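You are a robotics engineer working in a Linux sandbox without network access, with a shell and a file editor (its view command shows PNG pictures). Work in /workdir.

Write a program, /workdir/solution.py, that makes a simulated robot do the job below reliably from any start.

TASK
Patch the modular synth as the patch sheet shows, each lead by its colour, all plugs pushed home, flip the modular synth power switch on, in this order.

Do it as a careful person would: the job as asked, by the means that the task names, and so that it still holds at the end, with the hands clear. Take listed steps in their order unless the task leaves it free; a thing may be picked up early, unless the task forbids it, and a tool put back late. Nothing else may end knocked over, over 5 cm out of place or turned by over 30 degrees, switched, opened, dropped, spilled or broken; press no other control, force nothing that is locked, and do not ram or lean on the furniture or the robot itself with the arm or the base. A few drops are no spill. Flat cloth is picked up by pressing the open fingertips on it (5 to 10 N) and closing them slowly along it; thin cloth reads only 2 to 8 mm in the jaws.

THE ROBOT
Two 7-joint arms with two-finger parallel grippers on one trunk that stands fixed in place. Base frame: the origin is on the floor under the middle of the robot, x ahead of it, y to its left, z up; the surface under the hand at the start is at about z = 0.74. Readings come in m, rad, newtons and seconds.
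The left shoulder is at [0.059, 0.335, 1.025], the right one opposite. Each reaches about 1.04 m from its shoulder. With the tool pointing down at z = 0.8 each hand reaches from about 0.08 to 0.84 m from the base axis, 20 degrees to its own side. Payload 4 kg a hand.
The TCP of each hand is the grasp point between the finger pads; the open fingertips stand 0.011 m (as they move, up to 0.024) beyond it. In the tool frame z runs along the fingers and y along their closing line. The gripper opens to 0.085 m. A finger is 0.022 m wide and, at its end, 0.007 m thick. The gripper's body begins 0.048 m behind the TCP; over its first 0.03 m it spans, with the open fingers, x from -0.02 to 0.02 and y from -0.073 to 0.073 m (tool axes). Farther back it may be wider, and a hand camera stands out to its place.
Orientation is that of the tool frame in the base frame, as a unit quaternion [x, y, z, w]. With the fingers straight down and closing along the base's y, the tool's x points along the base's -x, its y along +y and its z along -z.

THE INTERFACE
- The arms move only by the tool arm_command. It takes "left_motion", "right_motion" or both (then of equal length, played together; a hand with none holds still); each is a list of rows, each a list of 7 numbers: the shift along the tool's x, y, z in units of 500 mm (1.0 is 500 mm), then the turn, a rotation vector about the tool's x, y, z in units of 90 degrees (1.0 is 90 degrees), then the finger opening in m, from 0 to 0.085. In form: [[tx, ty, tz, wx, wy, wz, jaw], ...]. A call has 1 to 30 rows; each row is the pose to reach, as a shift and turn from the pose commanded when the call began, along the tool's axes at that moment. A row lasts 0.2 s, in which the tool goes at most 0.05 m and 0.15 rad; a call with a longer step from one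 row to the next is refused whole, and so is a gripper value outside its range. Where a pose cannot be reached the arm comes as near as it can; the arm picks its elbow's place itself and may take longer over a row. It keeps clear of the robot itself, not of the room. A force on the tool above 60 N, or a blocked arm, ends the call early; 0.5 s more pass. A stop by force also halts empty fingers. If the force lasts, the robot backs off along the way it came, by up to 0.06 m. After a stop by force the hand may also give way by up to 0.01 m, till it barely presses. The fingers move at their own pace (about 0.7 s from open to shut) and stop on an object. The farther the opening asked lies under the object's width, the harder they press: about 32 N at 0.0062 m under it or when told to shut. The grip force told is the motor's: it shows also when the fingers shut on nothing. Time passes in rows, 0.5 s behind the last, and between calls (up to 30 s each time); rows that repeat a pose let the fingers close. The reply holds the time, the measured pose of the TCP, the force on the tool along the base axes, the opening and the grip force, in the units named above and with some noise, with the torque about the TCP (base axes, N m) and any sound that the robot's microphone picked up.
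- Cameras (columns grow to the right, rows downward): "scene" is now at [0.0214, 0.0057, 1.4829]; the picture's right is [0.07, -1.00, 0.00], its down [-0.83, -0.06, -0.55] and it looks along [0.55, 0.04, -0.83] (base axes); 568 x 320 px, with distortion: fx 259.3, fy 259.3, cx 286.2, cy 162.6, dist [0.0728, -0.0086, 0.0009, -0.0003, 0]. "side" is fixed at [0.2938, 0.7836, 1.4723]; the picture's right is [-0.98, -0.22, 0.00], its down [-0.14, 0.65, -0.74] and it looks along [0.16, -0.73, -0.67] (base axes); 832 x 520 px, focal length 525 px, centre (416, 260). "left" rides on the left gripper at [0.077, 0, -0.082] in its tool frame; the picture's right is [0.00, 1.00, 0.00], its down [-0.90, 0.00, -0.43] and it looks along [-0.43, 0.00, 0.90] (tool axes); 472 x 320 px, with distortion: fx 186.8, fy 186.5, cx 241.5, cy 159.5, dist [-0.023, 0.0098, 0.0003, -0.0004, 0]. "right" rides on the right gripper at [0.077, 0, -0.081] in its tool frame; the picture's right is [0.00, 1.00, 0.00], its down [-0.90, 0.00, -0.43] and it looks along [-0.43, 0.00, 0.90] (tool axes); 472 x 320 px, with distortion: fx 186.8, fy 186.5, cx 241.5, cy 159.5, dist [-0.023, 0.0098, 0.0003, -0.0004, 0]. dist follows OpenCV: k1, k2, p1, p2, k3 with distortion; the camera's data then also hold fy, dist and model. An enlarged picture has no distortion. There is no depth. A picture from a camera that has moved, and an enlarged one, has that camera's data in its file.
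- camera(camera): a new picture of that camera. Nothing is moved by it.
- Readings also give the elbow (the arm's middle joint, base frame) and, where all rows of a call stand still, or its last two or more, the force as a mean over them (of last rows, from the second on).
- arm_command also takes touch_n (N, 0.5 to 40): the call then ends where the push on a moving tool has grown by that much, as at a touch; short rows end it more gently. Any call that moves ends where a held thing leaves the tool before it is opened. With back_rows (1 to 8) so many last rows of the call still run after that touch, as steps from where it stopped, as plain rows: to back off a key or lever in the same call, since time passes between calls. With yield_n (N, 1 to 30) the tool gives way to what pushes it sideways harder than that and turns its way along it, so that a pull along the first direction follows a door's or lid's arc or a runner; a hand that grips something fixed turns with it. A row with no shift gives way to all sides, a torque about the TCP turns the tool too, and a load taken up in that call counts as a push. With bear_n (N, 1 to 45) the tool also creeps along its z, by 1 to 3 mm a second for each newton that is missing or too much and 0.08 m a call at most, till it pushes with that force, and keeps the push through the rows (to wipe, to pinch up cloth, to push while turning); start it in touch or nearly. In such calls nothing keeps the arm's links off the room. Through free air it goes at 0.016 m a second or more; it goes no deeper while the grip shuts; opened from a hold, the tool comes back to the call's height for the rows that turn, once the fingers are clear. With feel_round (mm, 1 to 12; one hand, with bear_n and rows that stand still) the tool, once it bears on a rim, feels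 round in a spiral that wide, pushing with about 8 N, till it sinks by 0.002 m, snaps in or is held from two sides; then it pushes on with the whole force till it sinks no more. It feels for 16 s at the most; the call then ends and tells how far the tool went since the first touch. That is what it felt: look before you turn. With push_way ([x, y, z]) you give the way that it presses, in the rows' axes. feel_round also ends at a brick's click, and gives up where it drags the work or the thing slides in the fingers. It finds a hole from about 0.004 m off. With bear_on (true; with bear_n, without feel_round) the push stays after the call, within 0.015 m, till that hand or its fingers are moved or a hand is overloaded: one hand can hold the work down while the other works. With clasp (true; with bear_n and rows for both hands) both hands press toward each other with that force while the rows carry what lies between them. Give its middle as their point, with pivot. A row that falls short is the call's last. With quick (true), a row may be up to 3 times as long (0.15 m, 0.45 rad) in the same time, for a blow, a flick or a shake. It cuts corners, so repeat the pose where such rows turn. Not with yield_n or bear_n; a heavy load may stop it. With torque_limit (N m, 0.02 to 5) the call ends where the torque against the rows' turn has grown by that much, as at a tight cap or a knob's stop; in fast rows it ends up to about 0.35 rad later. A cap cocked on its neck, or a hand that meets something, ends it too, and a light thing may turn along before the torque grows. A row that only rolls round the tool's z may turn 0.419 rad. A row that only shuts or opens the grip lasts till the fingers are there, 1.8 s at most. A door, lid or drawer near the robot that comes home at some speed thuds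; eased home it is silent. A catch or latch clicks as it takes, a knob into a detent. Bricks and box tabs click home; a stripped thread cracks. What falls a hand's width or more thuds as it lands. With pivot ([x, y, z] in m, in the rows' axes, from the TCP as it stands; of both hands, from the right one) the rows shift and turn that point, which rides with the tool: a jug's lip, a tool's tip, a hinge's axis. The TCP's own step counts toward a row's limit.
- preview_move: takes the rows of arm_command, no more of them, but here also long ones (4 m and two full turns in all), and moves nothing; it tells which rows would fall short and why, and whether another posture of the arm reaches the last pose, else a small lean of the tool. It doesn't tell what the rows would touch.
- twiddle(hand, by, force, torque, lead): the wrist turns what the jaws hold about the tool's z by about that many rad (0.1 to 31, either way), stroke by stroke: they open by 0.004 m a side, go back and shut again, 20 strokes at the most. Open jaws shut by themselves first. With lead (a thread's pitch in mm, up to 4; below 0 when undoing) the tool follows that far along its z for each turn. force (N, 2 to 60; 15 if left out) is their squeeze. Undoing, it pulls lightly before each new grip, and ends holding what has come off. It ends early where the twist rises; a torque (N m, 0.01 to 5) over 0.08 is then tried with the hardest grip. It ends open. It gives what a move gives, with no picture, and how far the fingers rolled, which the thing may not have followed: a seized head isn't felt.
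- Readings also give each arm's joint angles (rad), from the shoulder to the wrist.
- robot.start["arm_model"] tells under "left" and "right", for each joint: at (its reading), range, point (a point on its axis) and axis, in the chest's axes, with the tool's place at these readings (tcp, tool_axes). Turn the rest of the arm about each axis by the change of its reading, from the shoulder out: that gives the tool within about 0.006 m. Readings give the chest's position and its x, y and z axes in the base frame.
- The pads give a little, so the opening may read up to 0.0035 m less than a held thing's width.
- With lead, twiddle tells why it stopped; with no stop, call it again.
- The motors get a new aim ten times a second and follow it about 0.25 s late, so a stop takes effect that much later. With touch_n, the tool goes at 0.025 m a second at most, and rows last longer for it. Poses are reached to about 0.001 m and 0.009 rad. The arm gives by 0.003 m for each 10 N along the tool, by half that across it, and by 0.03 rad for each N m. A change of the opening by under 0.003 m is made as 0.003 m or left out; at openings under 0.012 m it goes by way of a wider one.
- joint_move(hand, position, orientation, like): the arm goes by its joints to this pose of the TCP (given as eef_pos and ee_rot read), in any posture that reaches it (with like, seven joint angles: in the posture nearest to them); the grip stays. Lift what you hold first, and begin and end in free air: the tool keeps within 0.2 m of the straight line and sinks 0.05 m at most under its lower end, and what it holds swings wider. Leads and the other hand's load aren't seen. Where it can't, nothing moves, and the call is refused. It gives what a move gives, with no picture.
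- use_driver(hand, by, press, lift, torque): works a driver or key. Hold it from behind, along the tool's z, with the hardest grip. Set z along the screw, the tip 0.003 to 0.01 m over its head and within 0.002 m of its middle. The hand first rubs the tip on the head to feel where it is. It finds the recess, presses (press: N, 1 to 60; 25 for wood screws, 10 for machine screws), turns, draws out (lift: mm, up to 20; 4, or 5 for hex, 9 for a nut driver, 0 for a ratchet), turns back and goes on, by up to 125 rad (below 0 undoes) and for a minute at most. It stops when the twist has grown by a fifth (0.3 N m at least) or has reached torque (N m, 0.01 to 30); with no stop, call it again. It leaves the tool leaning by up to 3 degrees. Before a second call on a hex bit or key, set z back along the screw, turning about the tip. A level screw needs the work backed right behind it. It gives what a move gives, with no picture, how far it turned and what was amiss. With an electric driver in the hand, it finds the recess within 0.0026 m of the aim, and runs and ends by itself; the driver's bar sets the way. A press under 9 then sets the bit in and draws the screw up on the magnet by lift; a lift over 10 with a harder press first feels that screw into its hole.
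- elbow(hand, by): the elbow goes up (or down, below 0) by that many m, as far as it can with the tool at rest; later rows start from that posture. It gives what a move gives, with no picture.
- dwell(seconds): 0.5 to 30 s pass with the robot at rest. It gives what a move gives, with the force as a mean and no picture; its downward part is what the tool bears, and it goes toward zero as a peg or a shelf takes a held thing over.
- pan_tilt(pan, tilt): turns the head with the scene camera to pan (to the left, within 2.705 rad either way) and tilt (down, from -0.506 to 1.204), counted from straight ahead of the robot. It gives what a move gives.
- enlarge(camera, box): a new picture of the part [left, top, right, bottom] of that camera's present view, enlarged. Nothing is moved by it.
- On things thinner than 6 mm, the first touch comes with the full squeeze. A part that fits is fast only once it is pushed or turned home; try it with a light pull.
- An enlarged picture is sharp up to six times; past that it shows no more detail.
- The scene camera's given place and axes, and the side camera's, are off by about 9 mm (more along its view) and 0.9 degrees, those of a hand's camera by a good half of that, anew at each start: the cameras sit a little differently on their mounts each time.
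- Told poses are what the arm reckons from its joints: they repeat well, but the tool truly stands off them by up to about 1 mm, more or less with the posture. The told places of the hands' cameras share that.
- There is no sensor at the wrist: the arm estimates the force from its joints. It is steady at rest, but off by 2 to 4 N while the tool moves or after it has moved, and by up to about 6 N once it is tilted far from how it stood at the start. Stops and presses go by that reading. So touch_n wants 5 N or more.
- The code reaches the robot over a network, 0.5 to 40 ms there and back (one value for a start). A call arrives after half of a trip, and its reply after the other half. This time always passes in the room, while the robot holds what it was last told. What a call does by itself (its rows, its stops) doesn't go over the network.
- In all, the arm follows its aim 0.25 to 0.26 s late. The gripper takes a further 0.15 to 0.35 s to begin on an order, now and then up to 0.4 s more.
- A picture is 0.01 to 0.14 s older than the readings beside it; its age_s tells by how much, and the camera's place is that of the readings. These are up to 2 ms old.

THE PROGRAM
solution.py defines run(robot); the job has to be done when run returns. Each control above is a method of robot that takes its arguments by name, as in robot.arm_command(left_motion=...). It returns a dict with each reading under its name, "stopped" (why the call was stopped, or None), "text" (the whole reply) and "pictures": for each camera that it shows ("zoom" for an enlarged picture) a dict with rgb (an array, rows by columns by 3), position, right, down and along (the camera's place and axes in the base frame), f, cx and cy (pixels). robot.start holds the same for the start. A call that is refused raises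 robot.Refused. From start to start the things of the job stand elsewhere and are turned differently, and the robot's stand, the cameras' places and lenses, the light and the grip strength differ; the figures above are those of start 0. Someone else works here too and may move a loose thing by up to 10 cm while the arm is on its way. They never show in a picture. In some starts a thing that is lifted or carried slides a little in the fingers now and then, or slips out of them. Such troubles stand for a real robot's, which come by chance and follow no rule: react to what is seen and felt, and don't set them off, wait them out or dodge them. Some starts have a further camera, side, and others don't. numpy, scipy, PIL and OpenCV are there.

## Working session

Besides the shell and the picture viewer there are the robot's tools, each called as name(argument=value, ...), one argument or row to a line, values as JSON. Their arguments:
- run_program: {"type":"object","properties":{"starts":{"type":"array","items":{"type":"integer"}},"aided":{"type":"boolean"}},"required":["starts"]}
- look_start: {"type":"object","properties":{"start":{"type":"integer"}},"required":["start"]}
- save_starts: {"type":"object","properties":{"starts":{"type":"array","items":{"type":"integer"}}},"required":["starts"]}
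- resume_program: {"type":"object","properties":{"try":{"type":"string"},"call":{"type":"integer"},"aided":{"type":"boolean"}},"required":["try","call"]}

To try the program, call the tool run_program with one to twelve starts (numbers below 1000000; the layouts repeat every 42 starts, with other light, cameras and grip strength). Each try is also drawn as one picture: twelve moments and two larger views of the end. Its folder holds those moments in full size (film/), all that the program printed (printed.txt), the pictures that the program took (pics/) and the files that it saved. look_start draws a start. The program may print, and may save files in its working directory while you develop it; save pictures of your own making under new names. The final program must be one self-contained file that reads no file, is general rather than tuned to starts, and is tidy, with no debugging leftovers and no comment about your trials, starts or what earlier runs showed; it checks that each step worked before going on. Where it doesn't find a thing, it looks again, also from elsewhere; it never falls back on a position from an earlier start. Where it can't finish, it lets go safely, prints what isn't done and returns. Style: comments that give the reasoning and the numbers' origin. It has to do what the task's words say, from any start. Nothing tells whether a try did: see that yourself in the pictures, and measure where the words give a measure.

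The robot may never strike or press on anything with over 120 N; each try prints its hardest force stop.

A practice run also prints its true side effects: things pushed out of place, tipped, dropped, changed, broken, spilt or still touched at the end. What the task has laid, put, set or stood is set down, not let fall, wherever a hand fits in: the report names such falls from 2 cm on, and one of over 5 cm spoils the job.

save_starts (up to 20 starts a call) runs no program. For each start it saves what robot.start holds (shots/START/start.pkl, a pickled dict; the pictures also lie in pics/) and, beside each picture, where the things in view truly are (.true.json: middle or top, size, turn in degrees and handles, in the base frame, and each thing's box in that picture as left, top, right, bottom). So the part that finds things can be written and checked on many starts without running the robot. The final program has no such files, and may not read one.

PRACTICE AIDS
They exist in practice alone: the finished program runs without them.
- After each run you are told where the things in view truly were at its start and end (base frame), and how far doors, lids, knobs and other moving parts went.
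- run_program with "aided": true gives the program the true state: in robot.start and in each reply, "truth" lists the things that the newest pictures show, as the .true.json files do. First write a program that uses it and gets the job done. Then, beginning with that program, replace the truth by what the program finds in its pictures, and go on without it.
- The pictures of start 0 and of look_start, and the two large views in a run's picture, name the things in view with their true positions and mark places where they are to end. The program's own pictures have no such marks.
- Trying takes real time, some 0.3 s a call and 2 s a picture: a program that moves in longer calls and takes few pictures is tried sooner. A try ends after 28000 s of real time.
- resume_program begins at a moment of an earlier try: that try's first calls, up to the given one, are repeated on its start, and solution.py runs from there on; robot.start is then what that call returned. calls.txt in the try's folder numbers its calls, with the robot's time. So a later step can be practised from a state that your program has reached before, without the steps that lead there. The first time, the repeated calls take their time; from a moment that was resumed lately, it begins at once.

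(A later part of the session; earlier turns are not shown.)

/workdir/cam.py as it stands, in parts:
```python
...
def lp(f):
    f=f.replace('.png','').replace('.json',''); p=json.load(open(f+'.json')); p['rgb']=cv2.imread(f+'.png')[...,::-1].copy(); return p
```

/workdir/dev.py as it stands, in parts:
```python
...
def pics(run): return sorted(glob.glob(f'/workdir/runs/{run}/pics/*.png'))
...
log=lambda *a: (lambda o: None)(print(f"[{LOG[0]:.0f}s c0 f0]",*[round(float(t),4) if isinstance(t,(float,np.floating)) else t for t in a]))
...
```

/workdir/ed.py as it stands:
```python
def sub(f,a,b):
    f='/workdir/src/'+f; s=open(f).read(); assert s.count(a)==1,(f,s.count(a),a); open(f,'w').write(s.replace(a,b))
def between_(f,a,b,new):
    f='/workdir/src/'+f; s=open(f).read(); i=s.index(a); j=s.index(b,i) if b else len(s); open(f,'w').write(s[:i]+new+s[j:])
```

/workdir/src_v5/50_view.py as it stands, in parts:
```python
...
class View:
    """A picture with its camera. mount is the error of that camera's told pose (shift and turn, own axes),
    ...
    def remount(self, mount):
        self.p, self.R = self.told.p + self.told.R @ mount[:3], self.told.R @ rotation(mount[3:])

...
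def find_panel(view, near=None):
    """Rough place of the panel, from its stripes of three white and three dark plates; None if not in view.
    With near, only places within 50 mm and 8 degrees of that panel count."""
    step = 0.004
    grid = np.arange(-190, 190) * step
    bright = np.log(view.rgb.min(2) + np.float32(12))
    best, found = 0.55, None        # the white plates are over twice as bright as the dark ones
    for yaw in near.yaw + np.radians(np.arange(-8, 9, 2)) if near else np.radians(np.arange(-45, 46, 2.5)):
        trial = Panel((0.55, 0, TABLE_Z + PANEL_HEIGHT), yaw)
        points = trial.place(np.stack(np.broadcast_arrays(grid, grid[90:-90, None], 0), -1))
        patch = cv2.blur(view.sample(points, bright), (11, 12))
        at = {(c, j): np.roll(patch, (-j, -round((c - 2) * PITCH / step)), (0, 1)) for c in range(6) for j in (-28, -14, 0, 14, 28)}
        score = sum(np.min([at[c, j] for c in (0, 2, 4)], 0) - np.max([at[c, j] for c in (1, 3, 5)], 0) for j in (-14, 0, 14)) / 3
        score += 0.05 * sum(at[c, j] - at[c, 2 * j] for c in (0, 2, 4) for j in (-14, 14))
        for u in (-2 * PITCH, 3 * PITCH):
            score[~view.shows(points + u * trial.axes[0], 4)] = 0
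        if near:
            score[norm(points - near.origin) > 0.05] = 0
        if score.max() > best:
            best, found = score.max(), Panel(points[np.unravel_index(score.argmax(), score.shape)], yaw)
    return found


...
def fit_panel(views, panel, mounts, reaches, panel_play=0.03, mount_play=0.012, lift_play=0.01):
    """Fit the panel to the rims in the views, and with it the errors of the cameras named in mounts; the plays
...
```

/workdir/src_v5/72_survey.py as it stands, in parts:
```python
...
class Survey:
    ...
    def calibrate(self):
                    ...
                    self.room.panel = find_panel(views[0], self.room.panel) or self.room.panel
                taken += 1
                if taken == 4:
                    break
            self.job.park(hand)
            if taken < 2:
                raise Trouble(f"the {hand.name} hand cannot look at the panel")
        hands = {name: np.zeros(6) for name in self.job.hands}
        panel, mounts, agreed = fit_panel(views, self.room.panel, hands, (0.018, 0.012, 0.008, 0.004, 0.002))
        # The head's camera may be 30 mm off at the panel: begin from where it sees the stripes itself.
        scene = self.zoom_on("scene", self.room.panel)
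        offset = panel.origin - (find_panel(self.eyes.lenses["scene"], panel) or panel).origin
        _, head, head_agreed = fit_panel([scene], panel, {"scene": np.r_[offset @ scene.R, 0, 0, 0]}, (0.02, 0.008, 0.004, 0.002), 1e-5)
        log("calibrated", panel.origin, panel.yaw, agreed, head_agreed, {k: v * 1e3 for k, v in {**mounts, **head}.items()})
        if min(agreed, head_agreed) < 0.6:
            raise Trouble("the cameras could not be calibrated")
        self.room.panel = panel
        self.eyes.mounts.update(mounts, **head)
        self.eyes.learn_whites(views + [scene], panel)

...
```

View /workdir/v/a.png

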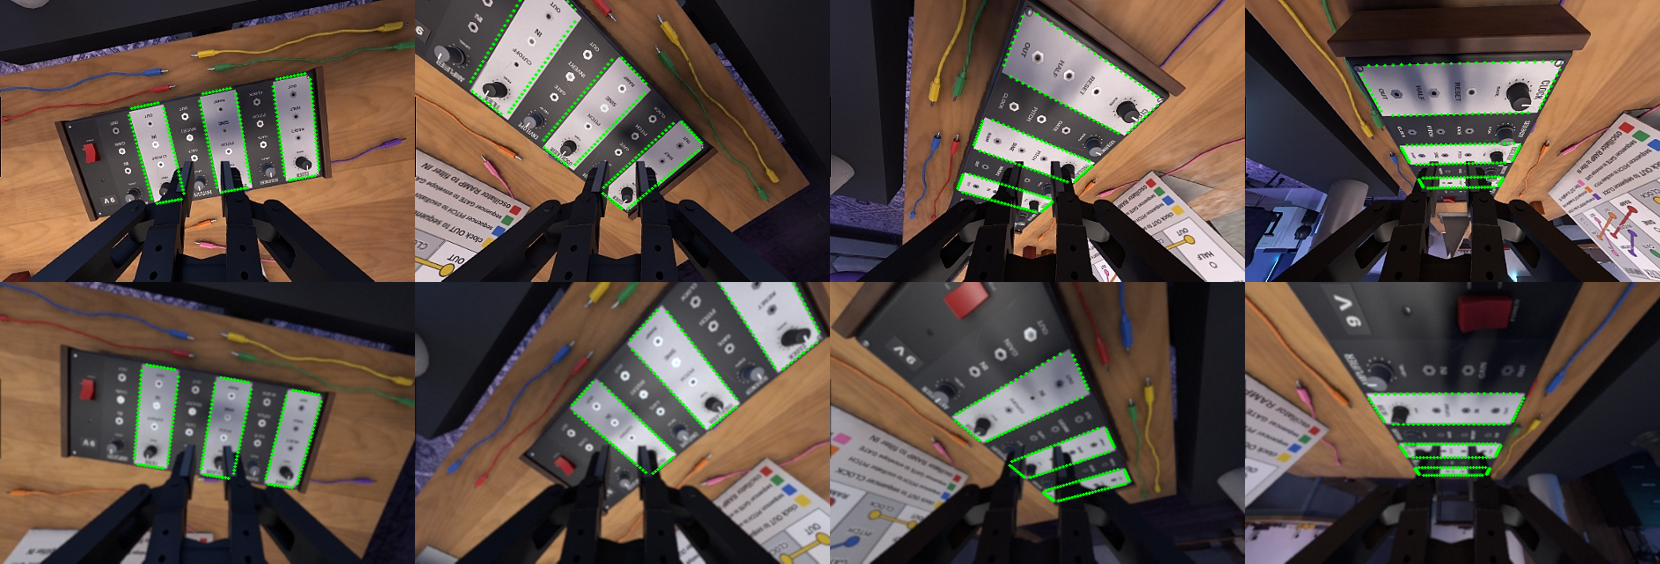

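```bash
cd /workdir && python - <<'EOF'
from ed import *
sub('50_view.py','''    best, found = 0.55, None        # the white plates are over twice as bright as the dark ones
''','''    # The white plates are about twice as bright as the dark ones; gloss and shadows take from that at close range.
    best, found = 0.3 if near else 0.55, None
''')
sub('72_survey.py','''        panel, mounts, agreed = fit_panel(views, self.room.panel, hands, (0.018, 0.012, 0.008, 0.004, 0.002))
''','''        # A wide search gets there from further off, a narrow one meets fewer false edges: the better fit counts.
        panel, mounts, agreed = max((fit_panel(views, self.room.panel, hands, (wide, 0.018, 0.012, 0.008, 0.004, 0.002))
                                     for wide in (0.018, 0.025)), key=lambda fit: fit[2])
        for view in views:
            view.remount(mounts[view.camera])
''')
EOF
cat > t61.py <<'EOF'
from dev import *
import re
for run in sys.argv[1:]:
    F=pics(run); V=[]
    for f in F:
        n=os.path.basename(f)[:-4]
        if 'zoom' in n: break
        if not n.startswith('000'): V.append(View(lp(f),n.split('_')[1],np.zeros(6)))
    hv=[v for v in V if v.camera!='scene']; p0=next(filter(None,(find_panel(v) for v in V if v.camera=='scene')))
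    p1=find_panel(hv[0],p0); hands={n:np.zeros(6) for n in('left','right')}
    R=[fit_panel(hv,p1 or p0,hands,(w,0.018,0.012,0.008,0.004,0.002)) for w in(0.018,0.025)]
    old=[l for l in open(f'runs/{run}/log.txt') if 'calibrated [' in l][-1].split('{')[0].split('calibrated')[1]
    print(run,p1 and np.round((p1.origin-R[0][0].origin)*1e3),[(np.round(r[0].origin,4).tolist(),round(float(r[0].yaw),4),round(float(r[2]),2)) for r in R],old,flush=True)
EOF
export OMP_NUM_THREADS=1; (python t61.py 040_start19 $(ls runs | grep '^038') > v/o1.txt &  python t61.py $(ls runs | grep '^035\|^040' | grep -v 040_start19) > v/o2.txt; wait); cat v/o1.txt v/o2.txt
```

```text
040_start19 [13. -9.  0.] [([0.3607, -0.0387, 0.8015], 0.0219, 0.56), ([0.3982, -0.0381, 0.8008], 0.0135, 0.85)]  [ 0.3982 -0.038   0.801 ] 0.016 0.8453 1.0 
038_start127 [-1.  8.  2.] [([0.5146, 0.201, 0.8001], -0.0045, 0.81), ([0.5146, 0.201, 0.8001], -0.0044, 0.81)]  [0.5146 0.201  0.8001] -0.0045 0.8122 1.0 
038_start128 [13. -1. -2.] [([0.456, -0.063, 0.8039], 0.0464, 0.86), ([0.456, -0.063, 0.8039], 0.0464, 0.86)]  [ 0.456  -0.063   0.8039] 0.0464 0.8605 1.0 
038_start130 [ 0. -2.  0.] [([0.4651, 0.1341, 0.8018], -0.0287, 0.86), ([0.4651, 0.1341, 0.8018], -0.0287, 0.86)]  [0.4651 0.1341 0.8018] -0.0287 0.8576 1.0 
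038_start131 [ 8. -0.  1.] [([0.5714, 0.1281, 0.8006], -0.021, 0.83), ([0.5714, 0.1281, 0.8006], -0.021, 0.83)]  [0.5714 0.1281 0.8006] -0.021 0.8264 1.0 
038_start132 [-3. -3. -2.] [([0.517, 0.0117, 0.8039], 0.0478, 0.84), ([0.517, 0.0117, 0.8039], 0.0478, 0.84)]  [0.517  0.0117 0.8039] 0.0478 0.8435 1.0 
038_start133 [ -0. -11.  -2.] [([0.5163, 0.0617, 0.8038], 0.0227, 0.85), ([0.5163, 0.0617, 0.8038], 0.0227, 0.85)]  [0.5163 0.0617 0.8038] 0.0227 0.8548 1.0 
038_start142 [ 6. -7. -1.] [([0.4657, -0.0038, 0.8029], -0.0731, 0.86), ([0.4657, -0.0038, 0.8029], -0.0731, 0.86)]  [ 0.4657 -0.0038  0.8029] -0.0731 0.858 1.0 
038_start153 [ 6. -3. -1.] [([0.5041, 0.0024, 0.8029], 0.0433, 0.86), ([0.5041, 0.0024, 0.8029], 0.0433, 0.86)]  [0.5041 0.0024 0.8029] 0.0433 0.8576 1.0 
035_start3 [-4.  4.  0.] [([0.4983, -0.0318, 0.8016], -0.0015, 0.82), ([0.4983, -0.0318, 0.8016], -0.0015, 0.82)]  [ 0.4983 -0.0318  0.8016] -0.0015 0.8199 1.0 
035_start35 [13. -5. -3.] [([0.4504, 0.135, 0.805], -0.0148, 0.82), ([0.4504, 0.135, 0.805], -0.0149, 0.82)]  [0.4504 0.135  0.805 ] -0.0149 0.8206 1.0 
035_start38 [ -6. -11.  -1.] [([0.4676, 0.1252, 0.803], -0.0077, 0.85), ([0.4676, 0.1252, 0.803], -0.0077, 0.85)]  [0.4676 0.1252 0.803 ] -0.0077 0.8522 1.0 
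035_start8 [-6. -3.  1.] [([0.5118, -0.0322, 0.8015], -0.0622, 0.84), ([0.5118, -0.0322, 0.8015], -0.0622, 0.84)]  [ 0.5118 -0.0322  0.8015] -0.0622 0.8412 1.0 
040_start3 [-4.  4.  0.] [([0.4982, -0.0316, 0.8018], -0.0003, 0.82), ([0.4982, -0.0316, 0.8018], -0.0003, 0.82)]  [ 0.4982 -0.0316  0.8018] -0.0003 0.8226 1.0 
040_start38 [ -6. -11.  -1.] [([0.4676, 0.1251, 0.8034], -0.0085, 0.85), ([0.4676, 0.1251, 0.8034], -0.0085, 0.85)]  [0.4676 0.1251 0.8034] -0.0085 0.8503 1.0 
040_start8 [-6. -3.  1.] [([0.5118, -0.0321, 0.8013], -0.058, 0.84), ([0.5118, -0.0321, 0.8013], -0.058, 0.84)]  [ 0.5118 -0.0321  0.8013] -0.058 0.8385 1.0 
```

```bash
cd /workdir && sed -i 's/if min(agreed, head_agreed) < 0.6:/if min(agreed, head_agreed) < 0.7:/' src/72_survey.py && cp src/85_snag.py v/85_P.py && cp src_v4/85_snag.py src/85_snag.py && ./build.sh && grep -c STATE solution.py
```

```text
4
```

run_program(
  starts=[168,179,188,197,199,203,183,195],
)

```text
start 168: the program ran to its end; ended at 1034 s after 843 calls; force stops 0; side effects: none; picture: runs/052_start168/film.png
truly, at the start (base frame, m): yellow patch lead middle [0.348, 0.236, 0.743]; yellow plug middle [0.354, 0.41, 0.746], turned -7.0 degrees; yellow plug middle [0.341, 0.063, 0.746], turned -7.0 degrees; blue patch lead middle [0.343, -0.208, 0.743]; blue plug middle [0.333, -0.035, 0.746], turned -1.0 degrees; blue plug middle [0.352, -0.382, 0.746], turned -1.0 degrees; green patch lead middle [0.404, 0.2, 0.743]; green plug middle [0.428, 0.372, 0.746], turned -13.0 degrees; green plug middle [0.378, 0.028, 0.746], turned -12.0 degrees; red patch lead middle [0.383, -0.216, 0.743]; red plug middle [0.377, -0.042, 0.746], turned -2.0 degrees; red plug middle [0.388, -0.389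, 0.746], turned -2.0 degrees; purple patch lead middle [0.678, 0.185, 0.743]; purple plug middle [0.641, 0.355, 0.746], turned 4.0 degrees; purple plug middle [0.715, 0.014, 0.746], turned 8.0 degrees; orange patch lead middle [0.674, -0.24, 0.743]
truly, at the end (base frame, m): yellow patch lead middle [0.453, 0.031, 0.908]; yellow plug middle [0.441, 0.01, 0.812], turned 102.0 degrees; yellow plug middle [0.44, 0.068, 0.811], turned 119.0 degrees; blue patch lead middle [0.539, -0.006, 0.875]; blue plug middle [0.476, 0.01, 0.811], turned -101.0 degrees; blue plug middle [0.512, -0.048, 0.81], turned -138.0 degrees; green patch lead middle [0.55, -0.059, 0.881]; green plug middle [0.511, 0.011, 0.811], turned -57.0 degrees; green plug middle [0.513, -0.106, 0.811], turned -86.0 degrees; red patch lead middle [0.478, -0.102, 0.899]; red plug middle [0.442, -0.048, 0.811], turned -101.0 degrees; red plug middle [0.479, -0.164, 0.81], turned -46.0 degrees; purple patch lead middle [0.516, -0.139, 0.904]; purple plug middle [0.478, -0.106, 0.811], turned -30.0 degrees; purple plug middle [0.514, -0.164, 0.81], turned -69.0 degrees; orange patch lead middle [0.482, -0.157, 0.901]

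start 179: the program ran to its end; ended at 1120 s after 940 calls; force stops 0; side effects: none; picture: runs/052_start179/film.png
truly, at the start (base frame, m): yellow patch lead middle [0.295, 0.119, 0.743]; yellow plug middle [0.296, 0.293, 0.746], turned -5.0 degrees; yellow plug middle [0.295, -0.055, 0.746], turned -5.0 degrees; blue patch lead middle [0.279, -0.306, 0.743]; blue plug middle [0.276, -0.132, 0.746], turned -4.0 degrees; blue plug middle [0.281, -0.48, 0.746], turned -3.0 degrees; green patch lead middle [0.345, 0.106, 0.743]; green plug middle [0.355, 0.28, 0.746], turned -8.0 degrees; green plug middle [0.333, -0.068, 0.746], turned -7.0 degrees; red patch lead middle [0.331, -0.329, 0.743]; red plug middle [0.34, -0.155, 0.746], turned -7.0 degrees; red plug middle [0.322, -0.502, 0.746], turned -6.0 degrees; purple patch lead middle [0.64, 0.1, 0.743]; purple plug middle [0.692, 0.264, 0.746], turned -16.0 degrees; purple plug middle [0.591, -0.066, 0.746], turned -16.0 degrees; orange patch lead middle [0.619, -0.304, 0.743]
truly, at the end (base frame, m): yellow patch lead middle [0.404, 0.083, 0.904]; yellow plug middle [0.396, 0.134, 0.811], turned -72.0 degrees; yellow plug middle [0.396, 0.076, 0.81], turned -139.0 degrees; blue patch lead middle [0.496, 0.055, 0.867]; blue plug middle [0.431, 0.076, 0.812], turned -127.0 degrees; blue plug middle [0.467, 0.018, 0.81], turned -143.0 degrees; green patch lead middle [0.51, 0.018, 0.869]; green plug middle [0.466, 0.077, 0.811], turned -103.0 degrees; green plug middle [0.468, -0.039, 0.81], turned -80.0 degrees; red patch lead middle [0.43, -0.025, 0.902]; red plug middle [0.397, 0.018, 0.812], turned -85.0 degrees; red plug middle [0.433, -0.098, 0.811], turned -117.0 degrees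; purple patch lead middle [0.46, -0.06, 0.907]; purple plug middle [0.433, -0.04, 0.81], turned -71.0 degrees; purple plug middle [0.468, -0.098, 0.811], turned -62.0 degrees; orange patch lead middle [0.432, -0.091, 0.902]

start 188: the program ran to its end; ended at 1028 s after 860 calls; force stops 0; side effects: none; picture: runs/052_start188/film.png
truly, at the start (base frame, m): yellow patch lead middle [0.447, 0.175, 0.743]; yellow plug middle [0.442, 0.349, 0.746], turned -3.0 degrees; yellow plug middle [0.452, 0.001, 0.746], turned -3.0 degrees; blue patch lead middle [0.437, -0.266, 0.743]; blue plug middle [0.431, -0.092, 0.746], turned -3.0 degrees; blue plug middle [0.442, -0.44, 0.746], turned -2.0 degrees; green patch lead middle [0.511, 0.178, 0.743]; green plug middle [0.513, 0.352, 0.746], turned -5.0 degrees; green plug middle [0.508, 0.004, 0.746], turned -4.0 degrees; red patch lead middle [0.492, -0.234, 0.743]; red plug middle [0.506, -0.06, 0.746], turned -9.0 degrees; red plug middle [0.478, -0.407, 0.746], turned -8.0 degrees; purple patch lead middle [0.835, 0.087, 0.743]; purple plug middle [0.845, 0.26, 0.746], turned -7.0 degrees; purple plug middle [0.833, -0.087, 0.746], turned -2.0 degrees; orange patch lead middle [0.806, -0.147, 0.743]
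truly, at the end (base frame, m): yellow patch lead middle [0.587, 0.029, 0.904]; yellow plug middle [0.566, 0.009, 0.81], turned 94.0 degrees; yellow plug middle [0.565, 0.067, 0.811], turned 119.0 degrees; blue patch lead middle [0.668, -0.01, 0.862]; blue plug middle [0.601, 0.01, 0.811], turned -98.0 degrees; blue plug middle [0.637, -0.048, 0.81], turned 178.0 degrees; green patch lead middle [0.679, -0.054, 0.866]; green plug middle [0.636, 0.01, 0.811], turned -49.0 degrees; green plug middle [0.638, -0.106, 0.811], turned -85.0 degrees; red patch lead middle [0.604, -0.1, 0.9]; red plug middle [0.567, -0.049, 0.812], turned -88.0 degrees; red plug middle [0.604, -0.165, 0.81], turned -53.0 degrees; purple patch lead middle [0.634, -0.135, 0.907]; purple plug middle [0.603, -0.106, 0.811], turned -30.0 degrees; purple plug middle [0.639, -0.164, 0.811], turned -79.0 degrees; orange patch lead middle [0.609, -0.16, 0.899]

start 197: the program ran to its end; ended at 1012 s after 867 calls; force stops 0; side effects: none; picture: runs/052_start197/film.png
truly, at the start (base frame, m): yellow patch lead middle [0.38, 0.252, 0.743]; yellow plug middle [0.374, 0.426, 0.746], turned -3.0 degrees; yellow plug middle [0.385, 0.078, 0.746], turned -3.0 degrees; blue patch lead middle [0.44, -0.154, 0.743]; blue plug middle [0.395, 0.013, 0.746], turned 11.0 degrees; blue plug middle [0.485, -0.323, 0.746], turned 10.0 degrees; green patch lead middle [0.433, 0.237, 0.743]; green plug middle [0.432, 0.411, 0.746], turned -4.0 degrees; green plug middle [0.432, 0.063, 0.746], turned -4.0 degrees; red patch lead middle [0.422, -0.237, 0.743]; red plug middle [0.431, -0.063, 0.746], turned -93.0 degrees; red plug middle [0.413, -0.41, 0.746], turned -7.0 degrees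; purple patch lead middle [0.787, 0.156, 0.743]; purple plug middle [0.827, 0.325, 0.746], turned -17.0 degrees; purple plug middle [0.748, -0.014, 0.746], turned -17.0 degrees; orange patch lead middle [0.658, -0.275, 0.743]
truly, at the end (base frame, m): yellow patch lead middle [0.503, 0.139, 0.907]; yellow plug middle [0.49, 0.118, 0.811], turned 106.0 degrees; yellow plug middle [0.49, 0.176, 0.811], turned 118.0 degrees; blue patch lead middle [0.589, 0.102, 0.872]; blue plug middle [0.526, 0.118, 0.811], turned -118.0 degrees; blue plug middle [0.561, 0.06, 0.811], turned -137.0 degrees; green patch lead middle [0.6, 0.05, 0.879]; green plug middle [0.561, 0.118, 0.811], turned -52.0 degrees; green plug middle [0.561, 0.002, 0.811], turned -85.0 degrees; red patch lead middle [0.524, 0.017, 0.901]; red plug middle [0.491, 0.06, 0.81], turned -82.0 degrees; red plug middle [0.526, -0.056, 0.811], turned -117.0 degrees; purple patch lead middle [0.579, -0.018, 0.891]; purple plug middle [0.561, -0.056, 0.811], turned 173.0 degrees; purple plug middle [0.526, 0.002, 0.811], turned 152.0 degrees; orange patch lead middle [0.524, -0.046, 0.901]

start 199: the program ran to its end; ended at 1566 s after 1405 calls; force stops 0; side effects: none; picture: runs/052_start199/film.png
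truly, at the start (base frame, m): yellow patch lead middle [0.251, 0.203, 0.743]; yellow plug middle [0.253, 0.377, 0.746], turned -5.0 degrees; yellow plug middle [0.248, 0.029, 0.746], turned -5.0 degrees; blue patch lead middle [0.237, -0.275, 0.743]; blue plug middle [0.227, -0.101, 0.746], turned -1.0 degrees; blue plug middle [0.246, -0.448, 0.746], turned -1.0 degrees; green patch lead middle [0.222, 0.187, 0.743]; green plug middle [0.222, 0.361, 0.746], turned -5.0 degrees; green plug middle [0.221, 0.013, 0.746], turned -4.0 degrees; red patch lead middle [0.286, -0.304, 0.743]; red plug middle [0.284, -0.13, 0.746], turned -3.0 degrees; red plug middle [0.288, -0.478, 0.746], turned -3.0 degrees; purple patch lead middle [0.6, 0.092, 0.743]; purple plug middle [0.616, 0.264, 0.746], turned -9.0 degrees; purple plug middle [0.586, -0.082, 0.746], turned -7.0 degrees; orange patch lead middle [0.565, -0.18, 0.743]
truly, at the end (base frame, m): yellow patch lead middle [0.348, 0.093, 0.904]; yellow plug middle [0.359, 0.14, 0.811], turned -93.0 degrees; yellow plug middle [0.356, 0.082, 0.81], turned -135.0 degrees; blue patch lead middle [0.456, 0.055, 0.869]; blue plug middle [0.391, 0.081, 0.812], turned 175.0 degrees; blue plug middle [0.424, 0.022, 0.811], turned -136.0 degrees; green patch lead middle [0.253, 0.221, 0.745]; green plug middle [0.273, 0.206, 0.747], turned -77.0 degrees; green plug middle [0.301, 0.184, 0.746], turned 10.0 degrees; red patch lead middle [0.366, -0.039, 0.905]; red plug middle [0.354, 0.024, 0.811], turned -133.0 degrees; red plug middle [0.385, -0.093, 0.812], turned -43.0 degrees; purple patch lead middle [0.433, -0.06, 0.9]; purple plug middle [0.387, -0.035, 0.811], turned -97.0 degrees; purple plug middle [0.42, -0.095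, 0.811], turned -60.0 degrees; orange patch lead middle [0.35, -0.092, 0.901]
Not done: the power is not seen to be on; leads still to be patched: green. Last trouble: the fingers missed the plug.

start 203: the program ran to its end; ended at 1112 s after 959 calls; force stops 0; side effects: none; picture: runs/052_start203/film.png
truly, at the start (base frame, m): yellow patch lead middle [0.284, 0.281, 0.743]; yellow plug middle [0.291, 0.455, 0.746], turned -7.0 degrees; yellow plug middle [0.276, 0.108, 0.746], turned -7.0 degrees; blue patch lead middle [0.28, -0.193, 0.743]; blue plug middle [0.274, -0.019, 0.746], turned -2.0 degrees; blue plug middle [0.286, -0.367, 0.746], turned -2.0 degrees; green patch lead middle [0.324, 0.293, 0.743]; green plug middle [0.325, 0.467, 0.746], turned -5.0 degrees; green plug middle [0.323, 0.119, 0.746], turned -4.0 degrees; red patch lead middle [0.33, -0.135, 0.743]; red plug middle [0.325, 0.039, 0.746], turned -3.0 degrees; red plug middle [0.334, -0.309, 0.746], turned -2.0 degrees; purple patch lead middle [0.722, 0.251, 0.743]; purple plug middle [0.745, 0.424, 0.746], turned -11.0 degrees; purple plug middle [0.701, 0.078, 0.746], turned -11.0 degrees; orange patch lead middle [0.595, -0.166, 0.743]
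truly, at the end (base frame, m): yellow patch lead middle [0.432, 0.244, 0.901]; yellow plug middle [0.407, 0.274, 0.811], turned -114.0 degrees; yellow plug middle [0.403, 0.216, 0.81], turned -123.0 degrees; blue patch lead middle [0.5, 0.191, 0.876]; blue plug middle [0.438, 0.214, 0.81], turned -109.0 degrees; blue plug middle [0.469, 0.154, 0.811], turned 174.0 degrees; green patch lead middle [0.507, 0.143, 0.881]; green plug middle [0.473, 0.212, 0.812], turned -57.0 degrees; green plug middle [0.465, 0.096, 0.81], turned -97.0 degrees; red patch lead middle [0.431, 0.118, 0.897]; red plug middle [0.399, 0.159, 0.81], turned -92.0 degrees; red plug middle [0.426, 0.04, 0.811], turned -119.0 degrees; purple patch lead middle [0.427, 0.041, 0.853]; purple plug middle [0.43, 0.099, 0.81], turned -74.0 degrees; purple plug middle [0.461, 0.038, 0.811], turned -60.0 degrees; orange patch lead middle [0.42, 0.049, 0.904]

start 183: the program ran to its end; ended at 995 s after 828 calls; force stops 0; side effects: none; picture: runs/052_start183/film.png
truly, at the start (base frame, m): yellow patch lead middle [0.374, 0.339, 0.743]; yellow plug middle [0.374, 0.513, 0.746], turned -5.0 degrees; yellow plug middle [0.374, 0.165, 0.746], turned -5.0 degrees; blue patch lead middle [0.406, -0.177, 0.743]; blue plug middle [0.389, -0.004, 0.746], turned 8.0 degrees; blue plug middle [0.403, -0.351, 0.746], turned -6.0 degrees; green patch lead middle [0.432, 0.334, 0.743]; green plug middle [0.435, 0.508, 0.746], turned -6.0 degrees; green plug middle [0.428, 0.16, 0.746], turned -5.0 degrees; red patch lead middle [0.426, -0.094, 0.743]; red plug middle [0.414, 0.08, 0.746], turned 0.0 degrees; red plug middle [0.431, -0.268, 0.746], turned -6.0 degrees; purple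 patch lead middle [0.769, 0.269, 0.743]; purple plug middle [0.779, 0.441, 0.746], turned -154.0 degrees; purple plug middle [0.751, 0.096, 0.746], turned -8.0 degrees; orange patch lead middle [0.646, -0.146, 0.743]
truly, at the end (base frame, m): yellow patch lead middle [0.508, 0.217, 0.908]; yellow plug middle [0.499, 0.195, 0.81], turned 101.0 degrees; yellow plug middle [0.501, 0.253, 0.811], turned 118.0 degrees; blue patch lead middle [0.597, 0.175, 0.876]; blue plug middle [0.534, 0.194, 0.81], turned -101.0 degrees; blue plug middle [0.567, 0.135, 0.811], turned 177.0 degrees; green patch lead middle [0.606, 0.125, 0.88]; green plug middle [0.569, 0.193, 0.811], turned -56.0 degrees; green plug middle [0.566, 0.077, 0.811], turned -85.0 degrees; red patch lead middle [0.528, 0.085, 0.902]; red plug middle [0.497, 0.138, 0.811], turned -88.0 degrees; red plug middle [0.529, 0.02, 0.812], turned -57.0 degrees; purple patch lead middle [0.585, 0.06, 0.887]; purple plug middle [0.564, 0.019, 0.811], turned 174.0 degrees; purple plug middle [0.53, 0.078, 0.81], turned 150.0 degrees; orange patch lead middle [0.532, 0.032, 0.9]

start 195: the program ran to its end; ended at 1022 s after 844 calls; force stops 0; side effects: none; picture: runs/052_start195/film.png
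truly, at the start (base frame, m): yellow patch lead middle [0.346, 0.212, 0.743]; yellow plug middle [0.349, 0.386, 0.746], turned -5.0 degrees; yellow plug middle [0.343, 0.038, 0.746], turned -5.0 degrees; blue patch lead middle [0.346, -0.267, 0.743]; blue plug middle [0.329, -0.094, 0.746], turned 1.0 degrees; blue plug middle [0.362, -0.441, 0.746], turned 1.0 degrees; green patch lead middle [0.386, 0.244, 0.743]; green plug middle [0.394, 0.418, 0.746], turned -7.0 degrees; green plug middle [0.376, 0.071, 0.746], turned -7.0 degrees; red patch lead middle [0.411, -0.224, 0.743]; red plug middle [0.378, -0.053, 0.746], turned 7.0 degrees; red plug middle [0.444, -0.395, 0.746], turned 7.0 degrees; purple patch lead middle [0.699, 0.151, 0.743]; purple plug middle [0.723, 0.323, 0.746], turned -11.0 degrees; purple plug middle [0.676, -0.022, 0.746], turned -12.0 degrees; orange patch lead middle [0.628, -0.188, 0.743]
truly, at the end (base frame, m): yellow patch lead middle [0.461, 0.065, 0.902]; yellow plug middle [0.44, 0.115, 0.811], turned -57.0 degrees; yellow plug middle [0.443, 0.057, 0.811], turned -152.0 degrees; blue patch lead middle [0.542, 0.042, 0.877]; blue plug middle [0.478, 0.059, 0.811], turned -94.0 degrees; blue plug middle [0.516, 0.002, 0.811], turned 179.0 degrees; green patch lead middle [0.555, -0.004, 0.88]; green plug middle [0.513, 0.06, 0.811], turned -52.0 degrees; green plug middle [0.519, -0.056, 0.81], turned -83.0 degrees; red patch lead middle [0.477, -0.056, 0.903]; red plug middle [0.446, -0.001, 0.811], turned -98.0 degrees; red plug middle [0.486, -0.115, 0.811], turned -54.0 degrees; purple patch lead middle [0.518, -0.091, 0.906]; purple plug middle [0.484, -0.057, 0.81], turned -29.0 degrees; purple plug middle [0.522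, -0.114, 0.811], turned -73.0 degrees; orange patch lead middle [0.478, -0.112, 0.905]
```

```bash
cd /workdir
for s in 168 179 188 197 199 203 183 195; do echo $s; grep -h "TROUBLE\|STOPPED\|STRUCK\|crossing" runs/052_start$s/log.txt | cut -c1-130 | head -20; done; cat ends.py; python ends.py 052
```

```text
168
179
[383s c318 f32] TROUBLE the fingers missed the plug
[1017s c842 f98] TROUBLE the pin does not find the jack
188
[454s c358 f31] TROUBLE the plug is not where it was
[822s c682 f77] TROUBLE the synth is not where it was
197
[807s c688 f70] TROUBLE the left hand has no clear way
[944s c803 f84] TROUBLE the pin does not find the jack
199
[238s c188 f15] STOPPED stopped in row 3 (right hand): the held thing left the tool; the commanded pose is now the measured one
[338s c276 f27] STRUCK (1, 0) []
[338s c279 f27] STRUCK (3, 0) []
[338s c294 f27] TROUBLE no hand can get at the lead
[391s c339 f36] TROUBLE the right hand has no clear way
[402s c348 f38] TROUBLE the right hand has no clear way
[414s c357 f40] TROUBLE the right hand has no clear way
[462s c388 f48] TROUBLE the dangling plug is not to be seen at rest
[501s c425 f56] TROUBLE the dangling plug is not to be seen at rest
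[542s c462 f64] TROUBLE the dangling plug is not to be seen at rest
[1317s c1131 f140] STOPPED stopped in row 3 (right hand): the held thing left the tool; the commanded pose is now the measured one
[1317s c1131 f140] TROUBLE the plug slipped from the right hand
[1353s c1170 f146] TROUBLE joint_move was refused (it found no way there; nothing moved)
[1385s c1208 f152] TROUBLE joint_move was refused (it found no way there; nothing moved)
[1425s c1253 f158] TROUBLE the fingers missed the plug
[1465s c1293 f164] TROUBLE the fingers missed the plug
[1506s c1337 f170] TROUBLE the fingers missed the plug
[1546s c1377 f176] TROUBLE the fingers missed the plug
203
[70s c43 f0] crossing ['purple', 'pink'] 0.002
[264s c200 f10] TROUBLE the left hand has no clear way
[278s c224 f13] TROUBLE the left hand has no clear way
[294s c248 f16] TROUBLE the left hand has no clear way
[1044s c897 f90] STRUCK (2, 2) [np.float64(0.0043726853075832794), np.float64(0.006044871544154784)]
183
195
import sys,glob,os,cv2,numpy as np
# ends.py RUNNO [k] : montage of the k-th last zoom picture of each try
run=sys.argv[1]; k=int(sys.argv[2]) if len(sys.argv)>2 else 3
ims=[]
for d in sorted(glob.glob(f'runs/{run}_start*')):
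    f=sorted(glob.glob(d+'/pics/*_zoom.png'),key=lambda p:int(os.path.basename(p).split('_')[0]))[-k]
    im=cv2.imread(f); im=cv2.resize(im,(560,int(560*im.shape[0]/im.shape[1])),interpolation=cv2.INTER_AREA)
    c=np.zeros((400,560,3),np.uint8); c[:min(400,im.shape[0])]=im[:400]
    cv2.putText(c,d.split('start')[1],(4,18),0,.6,(0,255,255),2); ims.append(c)
while len(ims)%3: ims.append(ims[0]*0)
cv2.imwrite('v/a.png',np.vstack([np.hstack(ims[i:i+3]) for i in range(0,len(ims),3)]))
```

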